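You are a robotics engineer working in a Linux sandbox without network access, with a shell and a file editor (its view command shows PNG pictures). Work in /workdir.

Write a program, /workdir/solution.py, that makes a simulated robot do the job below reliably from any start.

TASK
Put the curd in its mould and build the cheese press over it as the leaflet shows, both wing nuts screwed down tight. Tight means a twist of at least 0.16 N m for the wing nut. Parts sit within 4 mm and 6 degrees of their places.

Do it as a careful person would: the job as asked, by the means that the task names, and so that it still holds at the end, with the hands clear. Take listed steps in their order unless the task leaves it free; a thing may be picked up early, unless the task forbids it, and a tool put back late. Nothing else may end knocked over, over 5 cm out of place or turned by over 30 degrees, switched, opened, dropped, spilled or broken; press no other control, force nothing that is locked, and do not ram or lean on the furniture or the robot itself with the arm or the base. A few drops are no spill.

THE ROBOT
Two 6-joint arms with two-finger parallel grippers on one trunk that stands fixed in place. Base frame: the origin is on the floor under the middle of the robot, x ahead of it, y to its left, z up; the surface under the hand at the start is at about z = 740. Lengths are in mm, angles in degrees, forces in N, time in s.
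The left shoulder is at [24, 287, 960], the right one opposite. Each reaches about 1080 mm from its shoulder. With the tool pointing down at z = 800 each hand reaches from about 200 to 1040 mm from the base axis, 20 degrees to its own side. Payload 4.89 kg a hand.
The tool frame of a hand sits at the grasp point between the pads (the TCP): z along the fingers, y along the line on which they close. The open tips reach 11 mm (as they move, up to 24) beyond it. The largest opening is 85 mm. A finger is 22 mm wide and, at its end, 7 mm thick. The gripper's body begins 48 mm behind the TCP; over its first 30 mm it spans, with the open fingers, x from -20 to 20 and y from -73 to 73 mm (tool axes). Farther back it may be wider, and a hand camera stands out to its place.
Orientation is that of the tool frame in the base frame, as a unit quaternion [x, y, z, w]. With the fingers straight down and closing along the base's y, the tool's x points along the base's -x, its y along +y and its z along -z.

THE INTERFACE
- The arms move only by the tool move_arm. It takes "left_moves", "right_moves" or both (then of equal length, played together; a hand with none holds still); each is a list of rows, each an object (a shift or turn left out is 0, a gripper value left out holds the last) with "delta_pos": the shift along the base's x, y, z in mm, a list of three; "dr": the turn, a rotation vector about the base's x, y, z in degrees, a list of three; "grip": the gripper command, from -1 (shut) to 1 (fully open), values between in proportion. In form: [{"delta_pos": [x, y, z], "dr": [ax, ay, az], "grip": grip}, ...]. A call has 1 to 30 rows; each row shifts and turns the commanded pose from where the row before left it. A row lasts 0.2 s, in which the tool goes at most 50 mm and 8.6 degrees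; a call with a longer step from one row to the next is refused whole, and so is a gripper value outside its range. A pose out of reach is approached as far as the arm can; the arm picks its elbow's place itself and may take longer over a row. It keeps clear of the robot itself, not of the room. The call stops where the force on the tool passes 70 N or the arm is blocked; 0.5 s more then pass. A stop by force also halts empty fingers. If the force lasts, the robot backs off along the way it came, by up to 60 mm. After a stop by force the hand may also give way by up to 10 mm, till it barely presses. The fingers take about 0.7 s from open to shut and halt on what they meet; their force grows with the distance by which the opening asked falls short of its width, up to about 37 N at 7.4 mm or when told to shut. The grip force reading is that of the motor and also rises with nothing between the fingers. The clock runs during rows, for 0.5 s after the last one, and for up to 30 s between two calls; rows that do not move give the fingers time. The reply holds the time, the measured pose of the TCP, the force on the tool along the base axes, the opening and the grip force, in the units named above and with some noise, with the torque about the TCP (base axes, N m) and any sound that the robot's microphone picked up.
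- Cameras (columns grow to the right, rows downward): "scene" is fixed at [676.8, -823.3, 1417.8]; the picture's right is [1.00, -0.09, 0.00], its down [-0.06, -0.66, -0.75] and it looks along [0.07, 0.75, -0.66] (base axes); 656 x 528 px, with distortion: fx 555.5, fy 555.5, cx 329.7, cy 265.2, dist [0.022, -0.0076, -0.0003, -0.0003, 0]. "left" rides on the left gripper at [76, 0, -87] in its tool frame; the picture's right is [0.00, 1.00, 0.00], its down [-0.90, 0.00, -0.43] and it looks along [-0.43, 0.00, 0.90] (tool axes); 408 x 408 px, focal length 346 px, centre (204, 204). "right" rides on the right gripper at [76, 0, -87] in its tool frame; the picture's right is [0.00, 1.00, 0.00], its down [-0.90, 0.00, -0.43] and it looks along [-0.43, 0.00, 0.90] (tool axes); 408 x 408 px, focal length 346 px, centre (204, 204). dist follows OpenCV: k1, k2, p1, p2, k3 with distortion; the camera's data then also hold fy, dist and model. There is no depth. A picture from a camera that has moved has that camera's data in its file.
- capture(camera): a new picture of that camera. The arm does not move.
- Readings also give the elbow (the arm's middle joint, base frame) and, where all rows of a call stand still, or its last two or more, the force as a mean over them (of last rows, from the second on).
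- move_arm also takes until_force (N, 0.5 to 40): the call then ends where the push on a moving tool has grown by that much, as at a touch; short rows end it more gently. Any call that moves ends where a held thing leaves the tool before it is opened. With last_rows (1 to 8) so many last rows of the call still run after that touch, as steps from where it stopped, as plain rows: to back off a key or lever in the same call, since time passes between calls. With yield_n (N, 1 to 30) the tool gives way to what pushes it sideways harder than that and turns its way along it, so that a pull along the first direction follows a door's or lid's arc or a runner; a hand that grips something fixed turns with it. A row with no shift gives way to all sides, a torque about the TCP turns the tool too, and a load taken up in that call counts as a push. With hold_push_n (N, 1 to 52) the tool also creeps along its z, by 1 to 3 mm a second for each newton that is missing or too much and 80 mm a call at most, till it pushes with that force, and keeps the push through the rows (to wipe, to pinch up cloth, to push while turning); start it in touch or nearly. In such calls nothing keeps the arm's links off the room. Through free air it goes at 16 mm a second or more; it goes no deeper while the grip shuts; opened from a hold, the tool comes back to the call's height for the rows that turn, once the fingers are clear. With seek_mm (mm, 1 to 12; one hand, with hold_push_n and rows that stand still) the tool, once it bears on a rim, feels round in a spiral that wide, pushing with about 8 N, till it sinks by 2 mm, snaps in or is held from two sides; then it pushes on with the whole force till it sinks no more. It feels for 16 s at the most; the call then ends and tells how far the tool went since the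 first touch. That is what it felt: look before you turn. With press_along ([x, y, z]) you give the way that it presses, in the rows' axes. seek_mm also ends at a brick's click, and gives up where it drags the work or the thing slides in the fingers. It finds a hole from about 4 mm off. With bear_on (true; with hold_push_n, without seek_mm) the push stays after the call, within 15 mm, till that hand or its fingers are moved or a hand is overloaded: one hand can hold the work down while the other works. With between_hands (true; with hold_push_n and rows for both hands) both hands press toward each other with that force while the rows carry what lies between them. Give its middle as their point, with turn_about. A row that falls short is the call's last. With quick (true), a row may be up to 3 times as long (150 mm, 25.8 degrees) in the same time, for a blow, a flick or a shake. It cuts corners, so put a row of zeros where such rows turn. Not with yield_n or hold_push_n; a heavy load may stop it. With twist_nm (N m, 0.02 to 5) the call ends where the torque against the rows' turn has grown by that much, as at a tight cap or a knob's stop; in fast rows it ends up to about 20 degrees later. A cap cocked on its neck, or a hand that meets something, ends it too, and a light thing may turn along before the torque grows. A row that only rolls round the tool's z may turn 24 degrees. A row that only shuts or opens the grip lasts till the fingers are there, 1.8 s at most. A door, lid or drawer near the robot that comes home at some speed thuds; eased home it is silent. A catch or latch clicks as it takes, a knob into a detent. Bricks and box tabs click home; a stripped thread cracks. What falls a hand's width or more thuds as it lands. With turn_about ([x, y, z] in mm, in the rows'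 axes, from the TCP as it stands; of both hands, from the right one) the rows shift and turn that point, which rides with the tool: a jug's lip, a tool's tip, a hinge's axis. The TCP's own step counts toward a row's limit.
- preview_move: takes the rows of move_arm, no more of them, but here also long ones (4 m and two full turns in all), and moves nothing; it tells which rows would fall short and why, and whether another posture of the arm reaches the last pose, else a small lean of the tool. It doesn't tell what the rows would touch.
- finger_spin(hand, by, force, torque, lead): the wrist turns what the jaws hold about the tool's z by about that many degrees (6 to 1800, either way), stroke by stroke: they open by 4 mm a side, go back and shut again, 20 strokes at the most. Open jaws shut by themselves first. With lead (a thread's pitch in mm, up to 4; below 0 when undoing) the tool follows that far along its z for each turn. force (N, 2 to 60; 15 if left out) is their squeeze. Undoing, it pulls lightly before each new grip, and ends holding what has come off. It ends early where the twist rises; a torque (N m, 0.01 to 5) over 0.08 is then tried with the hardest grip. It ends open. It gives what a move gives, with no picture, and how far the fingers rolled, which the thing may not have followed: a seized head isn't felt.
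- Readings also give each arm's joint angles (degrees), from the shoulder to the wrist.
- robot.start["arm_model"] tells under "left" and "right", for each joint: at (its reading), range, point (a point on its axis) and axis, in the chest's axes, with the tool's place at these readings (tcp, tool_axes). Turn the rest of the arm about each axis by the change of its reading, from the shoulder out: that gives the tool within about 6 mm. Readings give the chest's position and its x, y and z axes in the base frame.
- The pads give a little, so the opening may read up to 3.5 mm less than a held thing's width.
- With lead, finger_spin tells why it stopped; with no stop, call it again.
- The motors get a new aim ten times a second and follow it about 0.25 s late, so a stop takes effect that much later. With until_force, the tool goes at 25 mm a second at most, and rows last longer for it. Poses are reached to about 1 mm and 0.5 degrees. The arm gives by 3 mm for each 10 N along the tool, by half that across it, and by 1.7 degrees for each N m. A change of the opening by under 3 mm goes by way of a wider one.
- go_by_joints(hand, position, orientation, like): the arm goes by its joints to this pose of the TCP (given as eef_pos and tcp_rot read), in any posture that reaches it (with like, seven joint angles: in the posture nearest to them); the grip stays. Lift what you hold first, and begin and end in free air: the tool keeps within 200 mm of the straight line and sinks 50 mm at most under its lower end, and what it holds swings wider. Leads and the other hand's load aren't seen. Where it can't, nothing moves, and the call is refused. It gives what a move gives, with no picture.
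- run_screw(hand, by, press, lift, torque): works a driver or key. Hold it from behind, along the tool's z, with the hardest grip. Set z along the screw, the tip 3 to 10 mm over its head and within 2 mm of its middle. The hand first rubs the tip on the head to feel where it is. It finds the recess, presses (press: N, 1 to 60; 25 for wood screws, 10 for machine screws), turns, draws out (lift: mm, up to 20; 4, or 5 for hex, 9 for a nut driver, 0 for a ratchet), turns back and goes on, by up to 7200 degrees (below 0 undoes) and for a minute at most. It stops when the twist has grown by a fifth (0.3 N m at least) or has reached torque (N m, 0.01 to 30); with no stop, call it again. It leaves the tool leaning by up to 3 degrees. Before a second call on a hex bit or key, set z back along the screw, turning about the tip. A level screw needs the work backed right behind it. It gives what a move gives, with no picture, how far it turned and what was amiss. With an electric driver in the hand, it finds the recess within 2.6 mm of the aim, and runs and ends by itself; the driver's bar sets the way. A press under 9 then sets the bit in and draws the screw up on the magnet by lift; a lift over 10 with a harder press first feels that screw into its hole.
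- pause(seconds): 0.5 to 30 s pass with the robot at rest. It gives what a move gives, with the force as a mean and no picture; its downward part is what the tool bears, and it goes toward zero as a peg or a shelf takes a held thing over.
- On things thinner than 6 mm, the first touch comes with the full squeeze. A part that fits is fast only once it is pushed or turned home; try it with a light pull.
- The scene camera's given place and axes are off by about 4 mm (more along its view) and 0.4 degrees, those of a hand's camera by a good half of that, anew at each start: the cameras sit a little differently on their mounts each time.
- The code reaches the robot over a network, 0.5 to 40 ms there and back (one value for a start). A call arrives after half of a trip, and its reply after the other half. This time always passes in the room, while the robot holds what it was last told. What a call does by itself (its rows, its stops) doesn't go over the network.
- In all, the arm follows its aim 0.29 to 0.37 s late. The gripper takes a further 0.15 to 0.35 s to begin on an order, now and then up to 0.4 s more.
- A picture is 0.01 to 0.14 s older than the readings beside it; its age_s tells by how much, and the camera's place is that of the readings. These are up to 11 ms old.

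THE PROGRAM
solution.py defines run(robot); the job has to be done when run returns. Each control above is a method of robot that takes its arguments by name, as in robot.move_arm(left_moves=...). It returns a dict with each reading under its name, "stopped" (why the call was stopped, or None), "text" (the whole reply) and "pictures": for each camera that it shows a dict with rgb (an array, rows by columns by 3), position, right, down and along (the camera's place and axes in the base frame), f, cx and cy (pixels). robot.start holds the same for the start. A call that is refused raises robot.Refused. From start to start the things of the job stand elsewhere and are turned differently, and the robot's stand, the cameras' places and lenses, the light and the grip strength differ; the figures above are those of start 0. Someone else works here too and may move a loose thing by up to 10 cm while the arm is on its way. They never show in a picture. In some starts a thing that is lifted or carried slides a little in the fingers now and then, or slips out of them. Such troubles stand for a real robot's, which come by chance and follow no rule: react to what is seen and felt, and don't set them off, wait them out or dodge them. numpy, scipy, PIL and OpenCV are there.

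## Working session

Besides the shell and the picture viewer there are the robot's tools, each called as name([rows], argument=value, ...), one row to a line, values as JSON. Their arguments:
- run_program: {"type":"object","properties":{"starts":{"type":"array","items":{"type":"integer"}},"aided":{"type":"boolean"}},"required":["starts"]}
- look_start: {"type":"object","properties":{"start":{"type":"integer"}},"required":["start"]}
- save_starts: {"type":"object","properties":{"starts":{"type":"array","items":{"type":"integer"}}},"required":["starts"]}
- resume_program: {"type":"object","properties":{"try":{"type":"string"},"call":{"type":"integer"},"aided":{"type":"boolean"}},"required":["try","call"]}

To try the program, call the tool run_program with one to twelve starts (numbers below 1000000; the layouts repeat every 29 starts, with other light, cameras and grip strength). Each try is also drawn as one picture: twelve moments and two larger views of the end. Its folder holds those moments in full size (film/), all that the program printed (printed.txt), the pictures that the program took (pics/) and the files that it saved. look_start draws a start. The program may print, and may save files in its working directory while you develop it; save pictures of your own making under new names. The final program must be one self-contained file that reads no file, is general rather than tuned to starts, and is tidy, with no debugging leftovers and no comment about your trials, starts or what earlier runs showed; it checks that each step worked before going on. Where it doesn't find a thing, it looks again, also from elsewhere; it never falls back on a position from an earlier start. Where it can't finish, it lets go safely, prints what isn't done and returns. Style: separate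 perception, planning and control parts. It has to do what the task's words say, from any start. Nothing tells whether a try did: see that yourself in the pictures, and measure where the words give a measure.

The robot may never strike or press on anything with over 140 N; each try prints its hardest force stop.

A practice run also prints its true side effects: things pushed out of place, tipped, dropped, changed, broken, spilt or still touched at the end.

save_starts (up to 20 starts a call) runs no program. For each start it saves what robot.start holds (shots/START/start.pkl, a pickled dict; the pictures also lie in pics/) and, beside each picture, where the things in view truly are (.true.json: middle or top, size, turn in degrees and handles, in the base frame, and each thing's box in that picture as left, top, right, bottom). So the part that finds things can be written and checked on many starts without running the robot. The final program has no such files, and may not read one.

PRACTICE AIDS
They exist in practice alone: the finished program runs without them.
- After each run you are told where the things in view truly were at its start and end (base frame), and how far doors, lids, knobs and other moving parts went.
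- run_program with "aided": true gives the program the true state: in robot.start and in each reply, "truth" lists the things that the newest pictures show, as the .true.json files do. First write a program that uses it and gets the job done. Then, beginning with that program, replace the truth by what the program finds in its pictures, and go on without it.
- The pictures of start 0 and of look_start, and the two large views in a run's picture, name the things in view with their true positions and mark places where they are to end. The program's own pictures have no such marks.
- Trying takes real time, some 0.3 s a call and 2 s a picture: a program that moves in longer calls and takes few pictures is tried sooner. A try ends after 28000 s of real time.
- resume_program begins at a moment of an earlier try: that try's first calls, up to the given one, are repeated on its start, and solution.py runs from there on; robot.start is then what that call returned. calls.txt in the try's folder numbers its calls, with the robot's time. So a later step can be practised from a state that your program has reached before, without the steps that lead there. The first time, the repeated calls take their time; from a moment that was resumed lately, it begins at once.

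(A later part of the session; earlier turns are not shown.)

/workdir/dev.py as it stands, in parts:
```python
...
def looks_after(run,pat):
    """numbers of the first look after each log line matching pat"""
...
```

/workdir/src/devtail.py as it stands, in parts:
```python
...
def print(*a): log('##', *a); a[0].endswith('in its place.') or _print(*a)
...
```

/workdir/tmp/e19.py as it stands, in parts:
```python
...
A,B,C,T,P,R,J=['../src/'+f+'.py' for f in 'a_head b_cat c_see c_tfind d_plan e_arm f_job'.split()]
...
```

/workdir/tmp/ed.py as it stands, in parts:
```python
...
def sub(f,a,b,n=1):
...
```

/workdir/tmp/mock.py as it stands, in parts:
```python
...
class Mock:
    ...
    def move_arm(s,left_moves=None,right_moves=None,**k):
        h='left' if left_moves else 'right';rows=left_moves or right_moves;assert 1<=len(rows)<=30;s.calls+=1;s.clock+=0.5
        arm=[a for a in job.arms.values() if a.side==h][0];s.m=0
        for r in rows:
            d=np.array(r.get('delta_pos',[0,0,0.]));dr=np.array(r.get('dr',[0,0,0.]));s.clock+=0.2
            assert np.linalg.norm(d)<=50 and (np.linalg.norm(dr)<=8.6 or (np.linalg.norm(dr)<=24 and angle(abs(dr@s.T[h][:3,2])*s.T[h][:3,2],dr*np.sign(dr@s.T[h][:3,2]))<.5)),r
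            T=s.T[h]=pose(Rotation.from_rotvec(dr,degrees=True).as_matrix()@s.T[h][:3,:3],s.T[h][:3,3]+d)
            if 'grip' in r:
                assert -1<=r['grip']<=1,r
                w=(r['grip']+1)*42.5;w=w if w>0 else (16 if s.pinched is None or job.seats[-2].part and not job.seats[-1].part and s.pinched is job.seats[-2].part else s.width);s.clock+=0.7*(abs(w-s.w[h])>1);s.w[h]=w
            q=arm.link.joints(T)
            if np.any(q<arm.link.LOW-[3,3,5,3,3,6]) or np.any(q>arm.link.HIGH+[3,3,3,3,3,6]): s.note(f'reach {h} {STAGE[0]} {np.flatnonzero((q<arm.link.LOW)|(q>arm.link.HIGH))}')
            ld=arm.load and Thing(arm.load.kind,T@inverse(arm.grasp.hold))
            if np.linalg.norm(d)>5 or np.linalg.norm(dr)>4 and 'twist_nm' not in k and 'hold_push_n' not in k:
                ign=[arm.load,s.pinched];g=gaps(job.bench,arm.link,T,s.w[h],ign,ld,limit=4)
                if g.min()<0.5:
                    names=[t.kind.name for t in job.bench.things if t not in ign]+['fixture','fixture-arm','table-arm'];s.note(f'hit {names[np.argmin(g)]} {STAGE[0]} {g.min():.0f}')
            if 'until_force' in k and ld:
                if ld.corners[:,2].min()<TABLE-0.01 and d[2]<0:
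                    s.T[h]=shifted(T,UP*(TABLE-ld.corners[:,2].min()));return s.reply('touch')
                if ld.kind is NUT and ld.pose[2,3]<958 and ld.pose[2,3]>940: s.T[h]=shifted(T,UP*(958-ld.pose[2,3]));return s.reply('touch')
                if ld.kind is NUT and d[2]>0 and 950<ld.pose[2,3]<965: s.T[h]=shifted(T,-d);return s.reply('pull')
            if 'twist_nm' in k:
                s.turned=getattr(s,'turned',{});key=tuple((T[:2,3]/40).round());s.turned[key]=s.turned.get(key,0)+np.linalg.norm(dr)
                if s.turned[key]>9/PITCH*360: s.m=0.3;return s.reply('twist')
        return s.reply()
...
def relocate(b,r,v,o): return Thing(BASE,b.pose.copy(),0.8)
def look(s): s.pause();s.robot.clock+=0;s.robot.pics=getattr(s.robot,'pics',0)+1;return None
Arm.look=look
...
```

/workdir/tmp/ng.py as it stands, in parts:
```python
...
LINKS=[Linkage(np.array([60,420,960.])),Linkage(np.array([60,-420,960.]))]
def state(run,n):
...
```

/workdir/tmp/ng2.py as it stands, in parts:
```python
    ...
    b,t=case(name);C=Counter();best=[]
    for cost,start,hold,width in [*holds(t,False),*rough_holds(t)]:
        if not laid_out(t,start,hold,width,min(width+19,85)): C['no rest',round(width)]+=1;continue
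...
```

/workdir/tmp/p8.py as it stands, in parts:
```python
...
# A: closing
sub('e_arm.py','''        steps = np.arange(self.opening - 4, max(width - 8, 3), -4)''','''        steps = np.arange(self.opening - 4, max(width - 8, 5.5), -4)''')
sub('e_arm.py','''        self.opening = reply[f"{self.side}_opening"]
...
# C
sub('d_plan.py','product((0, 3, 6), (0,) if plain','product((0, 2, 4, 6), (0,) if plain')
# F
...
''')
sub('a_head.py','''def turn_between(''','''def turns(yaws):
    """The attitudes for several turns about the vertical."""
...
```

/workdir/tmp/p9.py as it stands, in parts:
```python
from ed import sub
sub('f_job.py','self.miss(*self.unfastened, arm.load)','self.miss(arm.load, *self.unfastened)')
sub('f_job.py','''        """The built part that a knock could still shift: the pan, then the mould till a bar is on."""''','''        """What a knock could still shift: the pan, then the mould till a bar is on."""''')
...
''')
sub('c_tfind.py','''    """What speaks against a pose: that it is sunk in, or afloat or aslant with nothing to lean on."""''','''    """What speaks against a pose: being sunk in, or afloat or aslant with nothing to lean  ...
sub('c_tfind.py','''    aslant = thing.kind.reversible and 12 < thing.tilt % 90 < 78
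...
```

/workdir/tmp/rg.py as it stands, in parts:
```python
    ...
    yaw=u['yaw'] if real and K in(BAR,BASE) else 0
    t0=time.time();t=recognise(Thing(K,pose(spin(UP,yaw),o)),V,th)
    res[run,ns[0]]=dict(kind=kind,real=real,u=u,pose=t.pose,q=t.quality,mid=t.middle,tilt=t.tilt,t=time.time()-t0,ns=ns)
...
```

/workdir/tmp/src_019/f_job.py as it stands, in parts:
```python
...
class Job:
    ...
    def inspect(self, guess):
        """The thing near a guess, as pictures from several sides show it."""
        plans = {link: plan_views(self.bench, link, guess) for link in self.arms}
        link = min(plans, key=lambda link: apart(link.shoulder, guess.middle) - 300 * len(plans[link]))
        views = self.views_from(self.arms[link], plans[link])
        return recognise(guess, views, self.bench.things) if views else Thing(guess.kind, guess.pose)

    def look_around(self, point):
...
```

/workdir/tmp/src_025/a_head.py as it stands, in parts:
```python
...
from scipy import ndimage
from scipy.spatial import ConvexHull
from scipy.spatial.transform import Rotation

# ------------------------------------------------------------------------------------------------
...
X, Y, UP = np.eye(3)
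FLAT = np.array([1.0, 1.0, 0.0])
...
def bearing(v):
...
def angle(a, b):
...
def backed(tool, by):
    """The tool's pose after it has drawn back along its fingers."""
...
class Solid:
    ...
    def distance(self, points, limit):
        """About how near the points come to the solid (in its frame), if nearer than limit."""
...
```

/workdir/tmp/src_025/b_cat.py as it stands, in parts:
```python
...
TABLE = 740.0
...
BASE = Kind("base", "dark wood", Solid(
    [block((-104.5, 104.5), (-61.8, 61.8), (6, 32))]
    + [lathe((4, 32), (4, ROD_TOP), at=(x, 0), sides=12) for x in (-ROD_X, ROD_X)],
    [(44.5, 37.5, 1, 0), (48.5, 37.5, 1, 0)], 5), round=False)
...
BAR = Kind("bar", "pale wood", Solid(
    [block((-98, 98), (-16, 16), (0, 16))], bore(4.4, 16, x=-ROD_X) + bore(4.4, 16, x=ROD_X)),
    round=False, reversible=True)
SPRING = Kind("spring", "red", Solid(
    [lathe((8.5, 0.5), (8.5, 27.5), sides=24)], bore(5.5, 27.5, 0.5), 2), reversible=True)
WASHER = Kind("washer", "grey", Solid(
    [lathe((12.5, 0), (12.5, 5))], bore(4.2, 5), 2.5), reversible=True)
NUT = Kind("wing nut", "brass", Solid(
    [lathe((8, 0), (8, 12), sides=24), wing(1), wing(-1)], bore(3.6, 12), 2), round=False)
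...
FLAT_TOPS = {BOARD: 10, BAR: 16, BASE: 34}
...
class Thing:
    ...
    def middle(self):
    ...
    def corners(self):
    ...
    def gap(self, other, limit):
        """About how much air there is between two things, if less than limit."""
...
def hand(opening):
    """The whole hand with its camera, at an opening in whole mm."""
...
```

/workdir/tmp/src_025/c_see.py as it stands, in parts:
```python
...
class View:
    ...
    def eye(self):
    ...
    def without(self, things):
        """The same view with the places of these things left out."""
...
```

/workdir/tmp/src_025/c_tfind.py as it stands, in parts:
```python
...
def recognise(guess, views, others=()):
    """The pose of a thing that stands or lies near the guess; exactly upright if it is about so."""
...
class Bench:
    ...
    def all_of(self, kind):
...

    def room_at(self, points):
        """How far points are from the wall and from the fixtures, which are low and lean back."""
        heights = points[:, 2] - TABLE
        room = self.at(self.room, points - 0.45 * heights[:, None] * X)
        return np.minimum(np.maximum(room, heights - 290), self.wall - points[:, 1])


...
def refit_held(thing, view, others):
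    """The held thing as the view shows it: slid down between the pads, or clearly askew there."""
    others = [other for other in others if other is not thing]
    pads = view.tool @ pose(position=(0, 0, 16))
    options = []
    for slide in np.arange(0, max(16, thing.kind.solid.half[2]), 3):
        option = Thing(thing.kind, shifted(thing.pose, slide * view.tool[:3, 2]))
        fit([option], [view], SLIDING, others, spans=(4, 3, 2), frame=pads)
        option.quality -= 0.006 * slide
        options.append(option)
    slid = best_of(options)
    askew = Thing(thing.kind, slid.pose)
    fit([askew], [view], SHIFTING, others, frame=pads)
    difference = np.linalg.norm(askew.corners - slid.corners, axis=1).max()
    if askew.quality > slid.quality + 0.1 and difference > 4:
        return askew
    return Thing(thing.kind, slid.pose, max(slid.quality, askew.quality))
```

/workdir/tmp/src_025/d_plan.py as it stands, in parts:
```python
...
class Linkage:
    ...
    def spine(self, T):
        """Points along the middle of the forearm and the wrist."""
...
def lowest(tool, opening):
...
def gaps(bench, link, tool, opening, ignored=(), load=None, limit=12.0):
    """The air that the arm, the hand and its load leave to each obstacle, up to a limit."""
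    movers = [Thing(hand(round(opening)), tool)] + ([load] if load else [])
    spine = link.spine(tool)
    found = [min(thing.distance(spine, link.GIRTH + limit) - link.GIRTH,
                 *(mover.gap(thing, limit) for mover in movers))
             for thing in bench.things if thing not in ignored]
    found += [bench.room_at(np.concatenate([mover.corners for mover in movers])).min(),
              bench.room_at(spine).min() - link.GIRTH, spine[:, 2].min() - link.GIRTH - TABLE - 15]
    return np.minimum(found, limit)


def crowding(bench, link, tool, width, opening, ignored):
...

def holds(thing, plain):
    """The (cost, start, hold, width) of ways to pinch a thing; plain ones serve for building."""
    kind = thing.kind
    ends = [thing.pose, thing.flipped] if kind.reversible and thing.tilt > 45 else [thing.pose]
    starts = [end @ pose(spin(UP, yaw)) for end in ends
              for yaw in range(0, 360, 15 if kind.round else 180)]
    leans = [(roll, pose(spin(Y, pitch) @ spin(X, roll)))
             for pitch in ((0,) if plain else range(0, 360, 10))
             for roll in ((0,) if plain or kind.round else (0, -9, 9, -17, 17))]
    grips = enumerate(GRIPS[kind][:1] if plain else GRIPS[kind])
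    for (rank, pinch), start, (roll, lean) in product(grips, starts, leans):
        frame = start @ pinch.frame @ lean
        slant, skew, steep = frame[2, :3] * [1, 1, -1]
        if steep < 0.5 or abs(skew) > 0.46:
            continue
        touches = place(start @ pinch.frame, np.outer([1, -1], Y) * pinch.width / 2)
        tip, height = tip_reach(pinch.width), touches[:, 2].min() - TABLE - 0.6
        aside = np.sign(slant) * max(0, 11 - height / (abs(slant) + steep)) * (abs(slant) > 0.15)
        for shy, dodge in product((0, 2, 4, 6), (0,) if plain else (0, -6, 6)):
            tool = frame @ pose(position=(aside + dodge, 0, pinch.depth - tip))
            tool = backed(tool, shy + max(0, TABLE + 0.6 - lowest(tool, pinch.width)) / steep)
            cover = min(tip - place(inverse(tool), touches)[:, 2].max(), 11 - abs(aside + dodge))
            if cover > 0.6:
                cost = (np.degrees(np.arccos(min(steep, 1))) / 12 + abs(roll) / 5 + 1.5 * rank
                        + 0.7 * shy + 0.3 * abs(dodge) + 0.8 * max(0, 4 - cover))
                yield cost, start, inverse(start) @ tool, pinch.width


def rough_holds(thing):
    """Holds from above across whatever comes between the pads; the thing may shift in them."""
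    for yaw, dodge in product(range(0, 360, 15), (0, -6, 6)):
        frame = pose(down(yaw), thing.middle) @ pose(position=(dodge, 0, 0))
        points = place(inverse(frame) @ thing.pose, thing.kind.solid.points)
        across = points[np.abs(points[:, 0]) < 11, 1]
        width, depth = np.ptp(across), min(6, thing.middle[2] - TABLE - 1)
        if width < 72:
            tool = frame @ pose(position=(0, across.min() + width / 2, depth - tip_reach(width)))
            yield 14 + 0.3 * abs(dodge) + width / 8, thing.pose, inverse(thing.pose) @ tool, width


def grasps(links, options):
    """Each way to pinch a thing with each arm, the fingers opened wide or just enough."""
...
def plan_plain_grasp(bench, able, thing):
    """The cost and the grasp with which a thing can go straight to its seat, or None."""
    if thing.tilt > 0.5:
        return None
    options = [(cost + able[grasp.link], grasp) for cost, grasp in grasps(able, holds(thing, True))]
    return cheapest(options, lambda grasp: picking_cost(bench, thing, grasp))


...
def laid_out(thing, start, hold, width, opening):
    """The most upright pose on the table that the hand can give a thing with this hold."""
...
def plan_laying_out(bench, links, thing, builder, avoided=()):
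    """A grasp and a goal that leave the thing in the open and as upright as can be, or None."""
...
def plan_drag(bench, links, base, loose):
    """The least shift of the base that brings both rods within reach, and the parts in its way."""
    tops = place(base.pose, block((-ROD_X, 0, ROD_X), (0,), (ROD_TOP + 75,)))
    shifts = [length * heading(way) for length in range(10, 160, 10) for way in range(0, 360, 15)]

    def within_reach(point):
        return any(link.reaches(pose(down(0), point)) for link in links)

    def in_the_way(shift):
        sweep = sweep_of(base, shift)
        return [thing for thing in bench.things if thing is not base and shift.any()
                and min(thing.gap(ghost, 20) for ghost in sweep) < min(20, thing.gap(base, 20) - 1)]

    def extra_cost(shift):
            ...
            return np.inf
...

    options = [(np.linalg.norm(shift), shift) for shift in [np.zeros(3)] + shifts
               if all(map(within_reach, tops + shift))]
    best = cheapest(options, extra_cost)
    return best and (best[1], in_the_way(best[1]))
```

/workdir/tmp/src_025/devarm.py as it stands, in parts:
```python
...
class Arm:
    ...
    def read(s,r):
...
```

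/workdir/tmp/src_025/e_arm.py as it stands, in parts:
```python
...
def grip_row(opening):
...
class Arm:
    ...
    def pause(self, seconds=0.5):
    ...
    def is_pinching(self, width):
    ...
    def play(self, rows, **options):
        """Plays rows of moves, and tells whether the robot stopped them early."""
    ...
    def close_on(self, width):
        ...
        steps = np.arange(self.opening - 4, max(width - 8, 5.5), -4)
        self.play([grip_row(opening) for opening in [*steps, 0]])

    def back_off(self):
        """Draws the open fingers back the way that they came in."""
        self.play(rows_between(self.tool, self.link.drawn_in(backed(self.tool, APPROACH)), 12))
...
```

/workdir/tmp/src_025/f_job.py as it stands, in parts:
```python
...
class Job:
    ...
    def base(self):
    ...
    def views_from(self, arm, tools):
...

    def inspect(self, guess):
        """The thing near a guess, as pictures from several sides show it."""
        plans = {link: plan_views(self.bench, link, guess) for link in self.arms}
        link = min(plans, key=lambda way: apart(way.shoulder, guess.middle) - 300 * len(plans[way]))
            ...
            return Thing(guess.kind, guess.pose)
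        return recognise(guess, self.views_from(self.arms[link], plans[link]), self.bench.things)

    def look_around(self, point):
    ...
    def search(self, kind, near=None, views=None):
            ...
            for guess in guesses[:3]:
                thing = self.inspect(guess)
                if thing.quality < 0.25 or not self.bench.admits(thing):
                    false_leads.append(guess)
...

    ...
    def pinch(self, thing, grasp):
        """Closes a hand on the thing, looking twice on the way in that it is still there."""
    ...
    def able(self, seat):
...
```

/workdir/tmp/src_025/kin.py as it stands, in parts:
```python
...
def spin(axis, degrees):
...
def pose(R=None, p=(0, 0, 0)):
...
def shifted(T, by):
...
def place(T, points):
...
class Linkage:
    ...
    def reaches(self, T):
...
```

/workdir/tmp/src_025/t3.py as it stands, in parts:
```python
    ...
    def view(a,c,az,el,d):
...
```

```bash
cd /workdir/tmp && cat > e30.py <<'E'
from ed import sub
# known things of the kind are left out of a search's close looks
sub('f_job.py','''    def inspect(self, guess):
        """The thing near a guess, as pictures from several sides show it."""
''','''    def inspect(self, guess, known=()):
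        """The thing near a guess, other than the known ones, as seen from several sides."""
''')
sub('f_job.py','''        return recognise(guess, self.views_from(self.arms[link], plans[link]), self.bench.things)
''','''        views = self.views_from(self.arms[link], plans[link])
        return recognise(guess, [view.without(known) for view in views], self.bench.things)
''')
sub('f_job.py','thing = self.inspect(guess)\n                if thing.quality < 0.25','thing = self.inspect(guess, self.bench.all_of(kind))\n                if thing.quality < 0.25')
# the squeeze takes a moment
sub('e_arm.py','''        self.play([grip_row(opening) for opening in [*steps, 0]])
''','''        self.play([grip_row(opening) for opening in [*steps, 0]])
        if not self.is_pinching(width):
            self.pause(1.5)  # the gripper is slow to begin at times
''')
# drag along the base
sub('d_plan.py','''    """The least shift of the base that brings both rods within reach, and the parts in its way."""
''','''    """The least shift of the base that brings both rods within reach, and the parts in its way.
    Drawn by one rod it follows truly only along its length, so a sideways shift counts for more."""
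''')
sub('d_plan.py','''    options = [(np.linalg.norm(shift), shift) for shift in [np.zeros(3)] + shifts
               if all(map(within_reach, tops + shift))]
''','''    options = [(np.linalg.norm(shift) + 2 * abs(shift @ base.pose[:3, 1]), shift)
               for shift in [np.zeros(3)] + shifts if all(map(within_reach, tops + shift))]
''')
# holds adapt to what the thing lies on
sub('c_tfind.py','''    def room_at(self, points):
''','''    def ground_under(self, thing):
        """The height of the table, or a hair above the flat top of what the thing lies on."""
        foot = thing.corners[:, 2].min()
        tops = [other.pose[2, 3] + FLAT_TOPS[other.kind] + 0.4 for other in self.things
                if other.kind in FLAT_TOPS and other is not thing and other.gap(thing, 4) < 4]
        return max([TABLE] + [top for top in tops if abs(top - foot) < 4])

    def room_at(self, points):
''')
sub('d_plan.py','def holds(thing, plain):','def holds(thing, ground, plain):')
sub('d_plan.py','touches[:, 2].min() - TABLE - 0.6','touches[:, 2].min() - ground - 0.6')
sub('d_plan.py','max(0, TABLE + 0.6 - lowest(tool, pinch.width)) / steep','max(0, ground + 0.6 - lowest(tool, pinch.width)) / steep')
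sub('d_plan.py','def rough_holds(thing):','def rough_holds(thing, ground):')
sub('d_plan.py','min(6, thing.middle[2] - TABLE - 1)','min(6, thing.middle[2] - ground - 1)')
sub('d_plan.py','''    options = [(cost + able[grasp.link], grasp) for cost, grasp in grasps(able, holds(thing, True))]
''','''    options = grasps(able, holds(thing, bench.ground_under(thing), True))
    options = [(cost + able[grasp.link], grasp) for cost, grasp in options]
''')
sub('d_plan.py','''    options = []
    for cost, start, hold, width in [*holds(thing, False), *rough_holds(thing)]:
''','''    options, ground = [], bench.ground_under(thing)
    for cost, start, hold, width in [*holds(thing, ground, False), *rough_holds(thing, ground)]:
''')
E
python3 e30.py && cd .. && sed -i 's/holds(t,False)/holds(t,b.ground_under(t),False)/; s/rough_holds(t)/rough_holds(t,b.ground_under(t))/' tmp/ng.py tmp/ng2.py && export OMP_NUM_THREADS=1 OPENBLAS_NUM_THREADS=1; python3 tmp/ng.py 208 216 218
```

```text
208 [ 688.56 -253.67  755.92] 90 holds 0 1.3s (np.float64(-1.0), np.float64(34.33880429565343), np.float64(53.33880429565343), array([-0., -0., -1.]), np.float64(75.00000000000063), np.float64(4.144883909126293))
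216 [795.2   9.7 776.5] 0 holds 360 6.5s (np.float64(-1.0), 25, 44, array([ 0.45,  0.45, -0.77]), np.float64(0.0), np.float64(3.618734462668499))
218 [ 745.1 -177.5  776.5] 0 holds 360 6.9s (np.float64(-1.0), 25, 44, array([-0.43,  0.25, -0.87]), np.float64(0.0), np.float64(4.72175504609811))
```

```bash
cd /workdir && cat > tmp/ng3.py <<'E'
import sys;A=sys.argv[1:];__name__='x';exec(open('tmp/ng.py').read())
rng=np.random.default_rng(int(A[0]));out=[]
runs=[r.split('/')[-1] for r in sorted(glob.glob('runs/024_start*'))]
t00=time.time()
while time.time()-t00<float(A[1]):
    run=runs[rng.integers(len(runs))];ns=looks_after(run,'> pinch washer')
    if not ns: continue
    b,v=state(run,ns[0]);base=b.all_of(BASE)[0]
    K=[WASHER,NUT,SPRING][rng.integers(3)]
    if K is SPRING: b.things=[t for t in b.things if not(t.kind is BAR and t.pose[2,3]>920)]
    att=np.eye(3) if K is WASHER else spin(X,90) if K is SPRING or rng.random()<.5 else spin(Y,119)
    t=Thing(K,pose(spin(UP,rng.uniform(0,360))@att),.8);p=np.array([rng.uniform(-135,135),rng.uniform(-95,95),0])
    on=abs(p[0])<102 and abs(p[1])<60
    t.pose=shifted(t.pose,(place(base.pose,p)-t.middle)*FLAT+UP*(TABLE+34*on-t.corners[:,2].min()))
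    if min(t.gap(o,2) for o in b.things)<0: continue
    b.things.append(t);t0=time.time()
    ok=plan_plain_grasp(b,dict.fromkeys(LINKS,0),t) or plan_laying_out(b,LINKS,t,LINKS[1])
    print(run,K.name,round(t.tilt),'base' if on else 'table',p[:2].round(),base.middle[:2].round(),round(bearing(base.pose[:3,0])),'OK' if ok else 'NONE',f'{time.time()-t0:.0f}s',flush=True)
E
export OMP_NUM_THREADS=1 OPENBLAS_NUM_THREADS=1; (python3 tmp/ng3.py 1 400 > tmp/ng3a.txt & python3 tmp/ng3.py 2 400 > tmp/ng3b.txt; wait); cat tmp/ng3?.txt | awk '{k=($2=="wing")?"nut "$5:$2" "$4; n[k]++; if($0~/NONE/)f[k]++} END{for(k in n)print k,f[k]+0"/"n[k]}'; grep -h NONE tmp/ng3?.txt | sed 's/024_start//' | head -50
```

```text
nut table 6/27
washer base 5/21
washer table 31/49
spring table 6/24
spring base 14/33
nut base 10/15
202 wing nut 119 base [61.  8.] [805.  63.] 90 NONE 7s
200 washer 0 base [75. 21.] [690.  88.] 8 NONE 7s
201 spring 90 base [-77.  26.] [ 782. -126.] -1 NONE 6s
203 washer 0 table [-21. -75.] [733. -45.] 90 NONE 7s
207 spring 90 base [ 84. -30.] [728.  45.] 94 NONE 7s
203 wing nut 119 base [ 61. -26.] [733. -45.] 90 NONE 15s
200 wing nut 90 base [-80. -41.] [690.  88.] 8 NONE 3s
207 spring 90 base [70. 18.] [728.  45.] 94 NONE 7s
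91 washer 0 table [  7. -67.] [728.  46.] 94 NONE 7s
201 washer 0 table [135. -45.] [ 782. -126.] -1 NONE 3s
105 wing nut 90 table [-67. -81.] [809.  14.] 81 NONE 1s
105 washer 0 table [  3. -68.] [809.  14.] 81 NONE 5s
106 washer 0 table [46. 66.] [646.  31.] 13 NONE 8s
91 wing nut 90 table [-38. -77.] [728.  46.] 94 NONE 3s
91 spring 90 base [-64. -40.] [728.  46.] 94 NONE 6s
105 spring 90 table [ 29. -89.] [809.  14.] 81 NONE 2s
100 washer 0 table [-50. -91.] [814. 100.] 97 NONE 2s
202 wing nut 90 table [125.  48.] [805.  63.] 90 NONE 2s
207 spring 90 table [ -9. -78.] [728.  45.] 94 NONE 6s
207 spring 90 base [46. 37.] [728.  45.] 94 NONE 9s
100 washer 0 table [-119.   27.] [814. 100.] 97 NONE 6s
100 washer 0 table [-113.  -43.] [814. 100.] 97 NONE 5s
100 spring 90 base [-63. -41.] [814. 100.] 97 NONE 4s
105 wing nut 90 base [-80. -28.] [809.  14.] 81 NONE 3s
201 wing nut 90 table [121.  88.] [ 782. -126.] -1 NONE 0s
206 wing nut 90 base [-76. -34.] [725.  48.] 0 NONE 3s
202 spring 90 table [-122.   34.] [805.  63.] 90 NONE 6s
202 washer 0 table [  9. -65.] [805.  63.] 90 NONE 4s
206 wing nut 90 base [ 59. -20.] [725.  48.] 0 NONE 3s
200 spring 90 base [57. 42.] [690.  88.] 8 NONE 7s
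207 washer 0 table [106. -15.] [728.  45.] 94 NONE 7s
206 washer 0 table [-112.  -36.] [725.  48.] 0 NONE 6s
106 spring 90 table [-38. -78.] [646.  31.] 13 NONE 6s
201 washer 0 base [ 63. -17.] [ 782. -126.] -1 NONE 4s
203 washer 0 table [100. -69.] [733. -45.] 90 NONE 6s
91 spring 90 base [58. 33.] [728.  46.] 94 NONE 7s
203 washer 0 table [89. 75.] [733. -45.] 90 NONE 6s
207 washer 0 table [ 85. -78.] [728.  45.] 94 NONE 4s
100 washer 0 table [ 3. 74.] [814. 100.] 97 NONE 7s
202 washer 0 table [-105.  -91.] [805.  63.] 90 NONE 3s
91 wing nut 90 table [ 15. -87.] [728.  46.] 94 NONE 3s
200 washer 0 table [ 88. -74.] [690.  88.] 8 NONE 6s
203 washer 0 table [110.  32.] [733. -45.] 90 NONE 6s
202 washer 0 table [-9. 60.] [805.  63.] 90 NONE 8s
207 spring 90 table [128. -44.] [728.  45.] 94 NONE 3s
105 wing nut 119 table [103. -74.] [809.  14.] 81 NONE 9s
91 washer 0 table [-71. -81.] [728.  46.] 94 NONE 5s
105 spring 90 base [ 54. -41.] [809.  14.] 81 NONE 4s
106 spring 90 base [-94. -13.] [646.  31.] 13 NONE 6s
91 washer 0 table [-52.  61.] [728.  46.] 94 NONE 9s
```

```bash
cd /workdir && cat > tmp/ng4.py <<'E'
import sys;A=sys.argv[1:];__name__='x';exec(open('tmp/ng.py').read())
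from collections import Counter
def drop(run,K,x,y,att=np.eye(3)):
    run='024_start'+run;b,v=state(run,looks_after(run,'> pinch washer')[0]);base=b.all_of(BASE)[0]
    if K is SPRING: b.things=[t for t in b.things if not(t.kind is BAR and t.pose[2,3]>920)]
    t=Thing(K,pose(att),.8);on=abs(x)<102 and abs(y)<60
    t.pose=shifted(t.pose,(place(base.pose,(x,y,0))-t.middle)*FLAT+UP*(TABLE+34*on-t.corners[:,2].min()));b.things.append(t);return b,t
def why(b,t):
    C=Counter();best=[];g0=b.ground_under(t)
    for cost,start,hold,width in [*holds(t,g0,False),*rough_holds(t,g0)]:
        if not laid_out(t,start,hold,width,min(width+19,85)): C['no rest']+=1;continue
        tool=start@hold
        links=[l for l in LINKS if l.reaches(tool) and l.reaches(backed(tool,45))]
        if not links: C['reach']+=1;continue
        if Thing(hand(round(width+6)),tool).gap(t,3)<0.3: C['self']+=1;continue
        for l in links:
            g=np.min([gaps(b,l,backed(tool,k),w,[t]) for k,w in((0,width+10),(0,width),(22,width+10),(45,width+10))],axis=0)
            nm=[o.kind.name for o in b.things if o is not t]+['fix','fixarm','tablearm']
            C[nm[g.argmin()]]+=1;best.append((float(round(g.min(),1)),nm[g.argmin()],round(angle(tool[:3,2],-UP)),round(cost)))
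    print(t.middle.round(),C.most_common(6));print('  ',sorted(best)[::-1][:4])
if A:
  for run,x,y in (('203',-21,-75),('201',135,-45),('100',-50,-91),('207',85,-78),('202',-105,-91),('203',89,75),('100',-119,27)): why(*drop(run,WASHER,x,y))
E
export OMP_NUM_THREADS=1 OPENBLAS_NUM_THREADS=1; python3 tmp/ng4.py 1
```

```text
[809. -65. 742.] [('base', 466), ('bar', 91), ('reach', 51), ('pan', 30), ('pusher', 20), ('mould', 18)]
   [(-8.5, 'base', 10, 5), (-8.5, 'base', 10, 2), (-9.7, 'base', 10, 5), (-9.8, 'base', 20, 3)]
[ 916. -173.  742.] [('base', 216), ('reach', 146), ('bar', 71), ('spring', 5), ('mould', 1), ('wing nut', 1)]
   [(0.5, 'base', 60, 7), (0.4, 'base', 50, 6), (0.3, 'base', 40, 5), (0.3, 'base', 40, 5)]
[910.  61. 742.] [('reach', 257), ('base', 115), ('bar', 74), ('mould', 8), ('pan', 4), ('pusher', 2)]
   [(-2.8, 'base', 30, 4), (-2.8, 'base', 30, 4), (-3.9, 'base', 30, 4), (-3.9, 'base', 30, 4)]
[799. 135. 742.] [('base', 338), ('bar', 107), ('reach', 58), ('mould', 10), ('pusher', 7), ('spring', 3)]
   [(-3.9, 'base', 20, 3), (-4.7, 'base', 20, 3), (-4.7, 'base', 20, 3), (-6.5, 'base', 20, 3)]
[895. -42. 742.] [('base', 199), ('reach', 174), ('bar', 90), ('mould', 6), ('pusher', 4), ('peg', 3)]
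   [(0.8, 'base', 60, 7), (-0.3, 'base', 50, 6), (-0.8, 'base', 60, 7), (-0.8, 'base', 50, 6)]
[658.  43. 742.] [('base', 543), ('bar', 163), ('mould', 18), ('spring', 13), ('reach', 7), ('tablearm', 6)]
   [(-0.5, 'base', 10, 5), (-0.5, 'base', 10, 5), (-1.0, 'base', 50, 6), (-1.0, 'base', 50, 6)]
[801. -21. 742.] [('base', 345), ('bar', 282), ('reach', 44), ('spring', 10), ('mould', 10), ('tablearm', 4)]
   [(0.7, 'base', 60, 7), (-1.7, 'base', 50, 6), (-2.0, 'base', 50, 6), (-3.8, 'base', 60, 7)]
```

```bash
cd /workdir/tmp && cat > e31.py <<'E'
from ed import sub
sub('a_head.py','from scipy.spatial import ConvexHull\n','from scipy.spatial import ConvexHull\nfrom scipy.spatial.distance import cdist\n')
sub('d_plan.py','''    spine = link.spine(tool)
    found = [min(thing.distance(spine, link.GIRTH + limit) - link.GIRTH,
                 *(mover.gap(thing, limit) for mover in movers))
             for thing in bench.things if thing not in ignored]
''','''    spine = link.spine(tool)

    def air(thing):
        rough = np.linalg.norm(spine - thing.middle, axis=1).min() - thing.kind.solid.radius
        to_spine = rough if rough > link.GIRTH + limit else cdist(spine, thing.points).min()
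        return min(to_spine - link.GIRTH, *(mover.gap(thing, limit) for mover in movers))

    found = [air(thing) for thing in bench.things if thing not in ignored]
''')
E
python3 e31.py; cd ..; export OMP_NUM_THREADS=1 OPENBLAS_NUM_THREADS=1; python3 tmp/ng4.py 1; grep -n "\.distance(" src/[a-f]_*.py
```

```text
[809. -65. 742.] [('base', 412), ('bar', 90), ('pan', 57), ('reach', 51), ('pusher', 33), ('mould', 29)]
   [(-0.6, 'base', 10, 5), (-5.1, 'base', 10, 2), (-6.2, 'base', 10, 5), (-9.8, 'base', 20, 3)]
[ 916. -173.  742.] [('bar', 156), ('reach', 146), ('base', 126), ('spring', 9), ('wing nut', 2), ('pusher', 1)]
   [(3.1, 'base', 0, 19), (2.8, 'base', 0, 3), (2.7, 'base', 0, 17), (2.4, 'base', 0, 1)]
[910.  61. 742.] [('reach', 257), ('base', 107), ('bar', 81), ('mould', 7), ('pusher', 5), ('pan', 3)]
   [(-2.8, 'base', 30, 4), (-2.8, 'base', 30, 4), (-3.9, 'base', 30, 4), (-3.9, 'base', 30, 4)]
[799. 135. 742.] [('base', 324), ('bar', 115), ('reach', 58), ('mould', 12), ('spring', 9), ('pusher', 7)]
   [(-0.8, 'base', 10, 5), (-3.9, 'base', 20, 3), (-4.7, 'base', 20, 3), (-4.7, 'base', 20, 3)]
[895. -42. 742.] [('base', 200), ('reach', 174), ('bar', 86), ('mould', 8), ('spring', 4), ('peg', 3)]
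   [(5.1, 'bar', 0, 19), (5.1, 'bar', 0, 19), (4.8, 'bar', 0, 3), (4.8, 'bar', 0, 3)]
[658.  43. 742.] [('base', 544), ('bar', 159), ('mould', 19), ('spring', 14), ('reach', 7), ('tablearm', 6)]
   [(4.8, 'base', 0, 19), (4.8, 'base', 0, 19), (4.4, 'base', 0, 3), (4.4, 'base', 0, 3)]
[801. -21. 742.] [('bar', 426), ('base', 201), ('reach', 44), ('spring', 10), ('mould', 10), ('tablearm', 5)]
   [(0.7, 'base', 60, 7), (-1.7, 'base', 50, 6), (-2.0, 'base', 50, 6), (-3.8, 'base', 60, 7)]
src/b_cat.py:91:        return self.kind.solid.distance(place(inverse(self.pose), points), limit)
src/b_cat.py:104:        return min(self.distance(other.points, limit), other.distance(self.points, limit))
```

```bash
cd /workdir && grep -h "slipped from" runs/01[89]_*/log.txt runs/02[0-4]_*/log.txt | sed 's/.*## //' | sort | uniq -c; ls -d runs/01[89]_* runs/02[0-4]_* | wc -l; grep -c "slipped from" runs/01[89]_*/log.txt runs/02[0-4]_*/log.txt | grep -v ":0" | sed 's/runs.//; s/.log.txt//' | tr '\n' ' '; export OMP_NUM_THREADS=1 OPENBLAS_NUM_THREADS=1; (python3 tmp/ng3.py 1 240 > tmp/ng3a.txt & python3 tmp/ng3.py 2 240 > tmp/ng3b.txt; wait); cat tmp/ng3?.txt | awk '{k=($2=="wing")?"nut "$5:$2" "$4; n[k]++; if($0~/NONE/)f[k]++} END{for(k in n)print k,f[k]+0"/"n[k]}'
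```

```text
      6 The bar has slipped from the fingers.
      2 The curd has slipped from the fingers.
      1 The mould has slipped from the fingers.
      1 The pan has slipped from the fingers.
      1 The pusher has slipped from the fingers.
      1 The spring has slipped from the fingers.
      8 The washer has slipped from the fingers.
52
018_start1:1 018_start16:1 018_start23:2 019_start17:1 019_start2:1 019_start5:1 020_start12:1 020_start26:1 020_start28:1 021_start100:1 021_start105:1 021_start92:1 024_start100:1 024_start200:4 024_start202:2 nut table 3/25
washer base 4/16
washer table 21/40
spring table 3/20
spring base 10/24
nut base 9/12
```

```bash
cd /workdir && export OMP_NUM_THREADS=1 OPENBLAS_NUM_THREADS=1; (timeout 560 python3 tmp/mock.py 6 7 14 16 0 1 2 3 4 5 8 9 10 11 12 > tmp/m1.txt 2>&1 & timeout 560 python3 tmp/mock.py 13 15 17 18 19 20 21 22 23 24 25 26 27 28 > tmp/m2.txt 2>&1; wait); cat tmp/m1.txt tmp/m2.txt | cut -c1-260
```

```text
Traceback (most recent call last):
  File "/workdir/tmp/mock.py", line 81, in <module>
    try: job.do()
         ~~~~~~^^
  File "/workdir/src/f_job.py", line 22, in do
    self.survey()
    ~~~~~~~~~~~^^
  File "/workdir/tmp/mock.py", line 59, in survey
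    if t.kind in(SPRING,NUT): STAGE[0]='inspect';n=[len(plan_views(B,l,t)) for l in s.arms];max(n)<3 and robot.note(f'views {n}');s.inspect_again(t)
                                                                                                                                  ~~~~~~~~~~~~~~~^^^
  File "/workdir/src/f_job.py", line 336, in inspect_again
    return self.inspect(Thing(thing.kind, levelled(thing.pose, thing.middle)))
           ~~~~~~~~~~~~^^^^^^^^^^^^^^^^^^^^^^^^^^^^^^^^^^^^^^^^^^^^^^^^^^^^^^^
  File "/workdir/src/f_job.py", line 178, in inspect
    return recognise(guess, [view.without(known) for view in views], self.bench.things)
                             ^^^^^^^^^^^^
AttributeError: 'NoneType' object has no attribute 'without'
Traceback (most recent call last):
  File "/workdir/tmp/mock.py", line 81, in <module>
    try: job.do()
         ~~~~~~^^
  File "/workdir/src/f_job.py", line 22, in do
    self.survey()
    ~~~~~~~~~~~^^
  File "/workdir/tmp/mock.py", line 59, in survey
    if t.kind in(SPRING,NUT): STAGE[0]='inspect';n=[len(plan_views(B,l,t)) for l in s.arms];max(n)<3 and robot.note(f'views {n}');s.inspect_again(t)
                                                                                                                                  ~~~~~~~~~~~~~~~^^^
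  File "/workdir/src/f_job.py", line 336, in inspect_again
    return self.inspect(Thing(thing.kind, levelled(thing.pose, thing.middle)))
           ~~~~~~~~~~~~^^^^^^^^^^^^^^^^^^^^^^^^^^^^^^^^^^^^^^^^^^^^^^^^^^^^^^^
  File "/workdir/src/f_job.py", line 178, in inspect
    return recognise(guess, [view.without(known) for view in views], self.bench.things)
                             ^^^^^^^^^^^^
AttributeError: 'NoneType' object has no attribute 'without'
```

```bash
cd /workdir && python3 - <<'E'
s=open('tmp/mock.py').read()
s=s.replace("def look(s): s.pause();s.robot.clock+=0;s.robot.pics=getattr(s.robot,'pics',0)+1;return None","class NoView:\n    def without(s,t): return s\ndef look(s): s.pause();s.robot.clock+=0;s.robot.pics=getattr(s.robot,'pics',0)+1;return NoView()")
open('tmp/mock.py','w').write(s)
E
export OMP_NUM_THREADS=1 OPENBLAS_NUM_THREADS=1; (timeout 570 python3 -u tmp/mock.py 6 7 14 16 0 1 2 3 4 5 8 9 10 11 12 > tmp/m1.txt 2>&1 & timeout 570 python3 -u tmp/mock.py 13 15 17 18 19 20 21 22 23 24 25 26 27 28 > tmp/m2.txt 2>&1; wait); cat tmp/m1.txt tmp/m2.txt | cut -c1-240
```

```text
6 cpu 16 sim 1227 calls 522 pics 104 baseR panL moulL curdR follL pushL barR spriR spriL nutR >0 barR washR washR >0 washL nutR nutR >0 nutL OK []
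7 cpu 12 sim 1086 calls 471 pics 92 baseL panL moulL curdL follL pushL barR spriR spriL barR washR washR nutR[g2.2] nutR(t0,l10,w16) >0 nutR OK []
14 cpu 23 sim 1305 calls 561 pics 116 baseL panL moulL curdL follL pushL barR >0 barL >0 barL spriR spriR >0 spriL barL >0 barL washR washL nutL nutR(t0,l20,w42) >0 nutL OK []
16 cpu 17 sim 1269 calls 542 pics 110 panL >0 baseR panL moulL curdL follL pushL barR spriL spriR nutL(t87,l9,w42) >20 barR washR >0 washL washR nutL nutR(t0,l10,w16) >0 nutR OK []
0 cpu 11 sim 1045 calls 460 pics 87 panL moulL curdL follL pushL barR spriR spriR barR washR washR nutR nutR(t118,l48,w42) >10 nutL OK []
1 cpu 14 sim 1164 calls 501 pics 99 panL moulL curdL follL pushL barR spriR spriL(t0,l10,w18) >0 spriL barR(t0,l9,w32) >0 barR washR washL nutR nutL >0 nutL OK []
2 cpu 12 sim 1129 calls 494 pics 99 panL moulL curdL follL pushL nutR >0 barR spriR spriR[g3.6] barR(t0,l10,w32) >0 barR washR washR nutR nutR(t0,l10,w16) >0 nutR OK []
3 cpu 25 sim 1219 calls 529 pics 105 panL moulL curdR follL pushL nutR(t29,l3,w16) >0 barR spriR spriR >0 spriL barR washR washR >0 washL nutR nutR(t0,l20,w42) >0 nutL[g1.7] OK []
4 cpu 14 sim 1065 calls 462 pics 87 panL moulL curdL follL pushL barR spriL spriL nutR >0 barR washR washR nutL nutR OK []
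5 cpu 12 sim 1109 calls 481 pics 93 panL moulL curdL follL pushL barR spriL spriR barR washR washR nutL(t0,l10,w42) >0 nutR nutR(t0,l10,w16) >0 nutR OK []
8 cpu 17 sim 1079 calls 474 pics 93 panL moulL curdL follL pushL spriR >0 barR spriR spriR nutR(t4,l4,w4) >0 barR washR washR nutR nutR OK []
9 cpu 13 sim 1048 calls 459 pics 87 panL moulL curdL follL pushL barR spriL spriL(t89,l30,w18) >0 spriL barR washR washR nutR nutR OK []
10 cpu 30 sim 1313 calls 561 pics 117 panL moulL curdL(t0,l10,w57) >0 curdL follL(t0,l10,w14) >0 follL pushL(t0,l20,w46) >0 pushL barR spriR spriL(t0,l10,w18) >0 spriL barR washR washR >0 washL nutR nutR(t0,l20,w42) >0 nutL OK ['hit bar spr
11 cpu 10 sim 1043 calls 452 pics 87 panL moulL curdL follL pushL barR spriR spriR nutR(t45,l5,w4) >0 barR washR washR nutR nutR OK []
12 cpu 15 sim 1152 calls 494 pics 93 panL moulL curdR(t0,l20,w57) >0 curdR follL pushL barR spriR spriL barR washR washR nutR nutL >0 nutL OK []
13 cpu 25 sim 1484 calls 630 pics 134 baseL panL moulL curdL follL pushL barR >0 barL spriL(t0,l40,w18) >0 spriL spriR >0 spriL barR >0 barL washR >0 washL washR >0 washL nutR(t0,l10,w16) >0 nutL nutR >0 nutL OK []
15 cpu 13 sim 1125 calls 481 pics 93 panR moulL curdR(t0,l20,w57) >0 curdR follL pushL barR spriR spriR nutR >0 barR washR washR nutR nutR OK []
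17 cpu 20 sim 1336 calls 568 pics 117 panL moulL curdL follL pushL barR >0 barL spriL spriR >0 spriL nutR(t13,l7,w16) >0 barR >0 barL washL washR >0 washL nutL nutR(t9,l3,w16) >0 nutL OK []
18 cpu 20 sim 1285 calls 549 pics 111 panL moulL curdR follL(t0,l20,w14) >0 follL pushL barR spriR spriL(t0,l50,w18) >0 spriL barR(t0,l20,w32) >0 barR washR washR >0 washL nutR nutL(t118,l38,w42) >20 nutL OK []
19 cpu 17 sim 1267 calls 548 pics 111 panL moulL curdL follL pushL barR[g0.8] spriR spriR(t89,l30,w18) >0 spriR nutR(t92,l0,w19) >90 barR washR washR nutL(t118,l0,w23) >118 nutL(t90,l11,w42) >20 nutL nutR(t118,l48,w42) >10 nutR OK []
20 cpu 12 sim 1033 calls 451 pics 87 panL moulL curdL follL pushL barR spriR spriR(t89,l30,w18) >0 spriR barR washR washR nutR nutR OK []
21 cpu 15 sim 1107 calls 480 pics 93 panL moulL curdL follL pushL barR spriR spriR barL(t0,l10,w32) >0 barL washR washL nutR nutL(t51,l2,w4) >0 nutL OK []
22 cpu 12 sim 1028 calls 452 pics 87 panL moulL curdL follL pushL barR spriR spriR barR washR washR nutR[g2.9] nutR(t90,l30,w42) >0 nutR OK []
23 cpu 10 sim 1023 calls 448 pics 86 baseL panL moulL curdL follL pushL barL spriR spriR barR washR washR nutR nutR OK []
24 cpu 10 sim 992 calls 439 pics 81 panL moulL curdL follL pushL barR spriR spriR barR washR washR nutL nutR OK []
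25 cpu 12 sim 1036 calls 441 pics 81 panL moulL curdL follL pushL barR spriR spriL barR washR washL nutR nutL OK []
26 cpu 17 sim 1214 calls 525 pics 105 panL moulL curdL follL pushL spriR(t90,l10,w18) >20 barR spriR spriR >0 spriL barR(t0,l10,w32) >0 barR washR washL nutR nutR >0 nutL[g1.8] OK []
27 cpu 15 sim 1129 calls 496 pics 99 panL moulR curdR follR pushL >0 pushR barR spriR spriR barR(t0,l10,w32) >0 barR washR washR nutR nutR(t0,l20,w16) >0 nutR OK []
28 cpu 14 sim 1157 calls 501 pics 99 panR moulL curdL(t0,l30,w57) >0 curdL follL pushL barR >0 barL spriL spriR barR(t0,l10,w32) >0 barL washL washR nutL nutR OK []
```

```bash
cd /workdir && grep "^10 " tmp/m1.txt | sed 's/.*OK//'; ls runs/025_start210 | grep -v "^v[0-9]"; ls runs/025_start210/film; ls runs | tail -5
```

```text
 ['hit bar spring -0']
bench.pkl
calls.txt
film
film.png
log.txt
pics
printed.txt
solution.py
00_0s.png
01_54s.png
02_88s.png
03_152s.png
04_229s.png
05_376s.png
06_528s.png
07_779s.png
08_913s.png
09_1129s.png
10_1320s.png
11_1613s.png
025_start214
025_start215
025_start216
025_start217
025_start218
```

View /workdir/runs/025_start210/film.png

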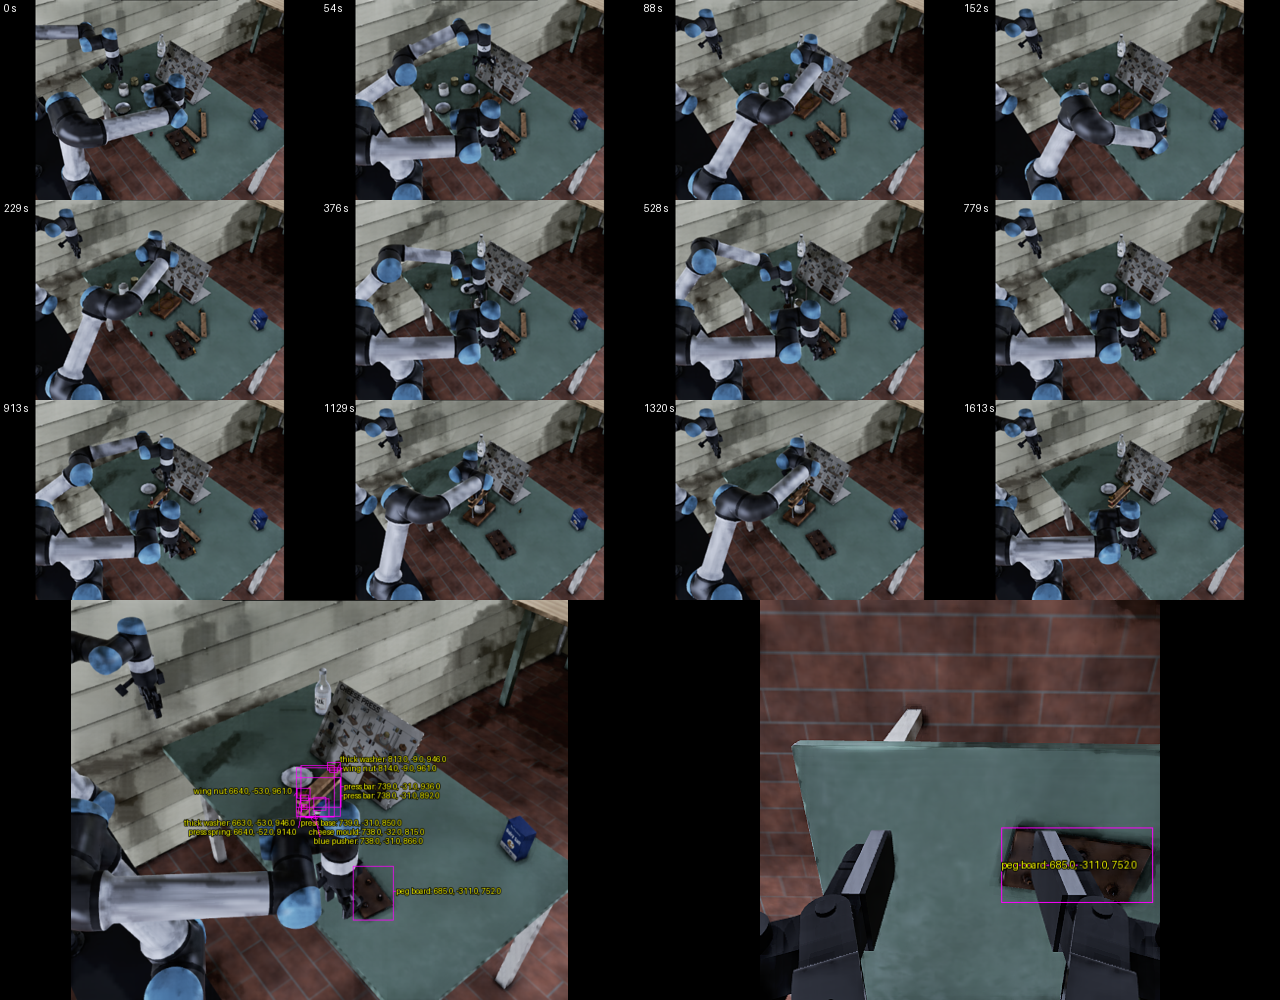

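```bash
cd /workdir && export OMP_NUM_THREADS=1 OPENBLAS_NUM_THREADS=1; sed "s/s.note(f'hit {names\[np.argmin(g)\]} {STAGE\[0\]} {g.min():.0f}')/s.note(f'hit {names[np.argmin(g)]} {STAGE[0]} {g.min():.0f} at {T[:3,3].round()} d{d.round()} w{s.w[h]:.0f} load{bool(ld)} lean{angle(T[:3,2],-UP):.0f}')/" -i tmp/mock.py; python3 tmp/mock.py 10 | sed 's/.*OK//'; cat tmp/rc.py; sed -i 's/t0=time.time();t=recognise(Thing(K,pose(spin(UP,yaw),o)),V,th)/kn=[x for x in th if x.kind is K and K in(SPRING,NUT,WASHER) and np.linalg.norm(x.middle-p)>12];V=[v.without(kn) for v in V]\n    t0=time.time();t=recognise(Thing(K,pose(spin(UP,yaw),o)),V,th)/' tmp/rg.py; ls -t tmp/*[01].pkl | head
```

```text
 ['hit bar spring -0 at [798. -86. 856.] d[-3.  2. 35.] w18 loadTrue lean10']
import pickle,sys,numpy as np
def load(n):
    d={}
    for k in(0,1): d.update(pickle.load(open(f'/workdir/tmp/{n}{k}.pkl','rb')))
    return d
REV=('curd','pusher','bar','spring','washer')
def err(r):
    u=r['u'];t=u['tilt'];t=min(t,180-t) if r['kind'] in REV else t
    return np.linalg.norm(r['mid']-u['centre']),abs(r['tilt']-t)
def bad(r):
    e,t=err(r);return e>(2.5 if r['u']['tilt']<2 else 6) or t>8
def fmt(r): 
    return f"q{r['q']:.2f} e{err(r)[0]:.1f} t{r['tilt']:.1f}" if r['real'] else f"q{r['q']:.2f} t{r['tilt']:.0f}"
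D=[load(n) for n in sys.argv[1:]]
for n,d in zip(sys.argv[1:],D):
    R=[r for r in d.values() if r['real']];F=[r for r in d.values() if not r['real']]
    print(n,'real',len(R),'bad',sum(map(bad,R)),'q<.58',sum(r['q']<.58 for r in R),'needless tilt',sum(r['tilt']>.5 and r['u']['tilt'] in(0,180) for r in R),'false',len(F),'q>.45',sum(r['q']>.45 for r in F),'q>.58',sum(r['q']>.58 for r in F),'time',np.mean([r['t'] for r in d.values()]).round(1))
for k,r in sorted(D[-1].items()):
    rs=[d[k] for d in D if k in d]
    if (r['real'] and (any(map(bad,rs)) or r['q']<.5)) or (not r['real'] and r['q']>.45): print(k[0][:3],k[0][9:],k[1],r['kind'],f"T{r['u']['tilt']} z{r['u']['foot_top_z'][0]:.0f}" if r['real'] else 'FALSE',' | '.join(map(fmt,rs)))
tmp/new1.pkl
tmp/new0.pkl
tmp/old1.pkl
tmp/old0.pkl
tmp/bench20.pkl
tmp/bench21.pkl
tmp/bench10.pkl
tmp/bench11.pkl
tmp/bench0.pkl
tmp/bench1.pkl
```

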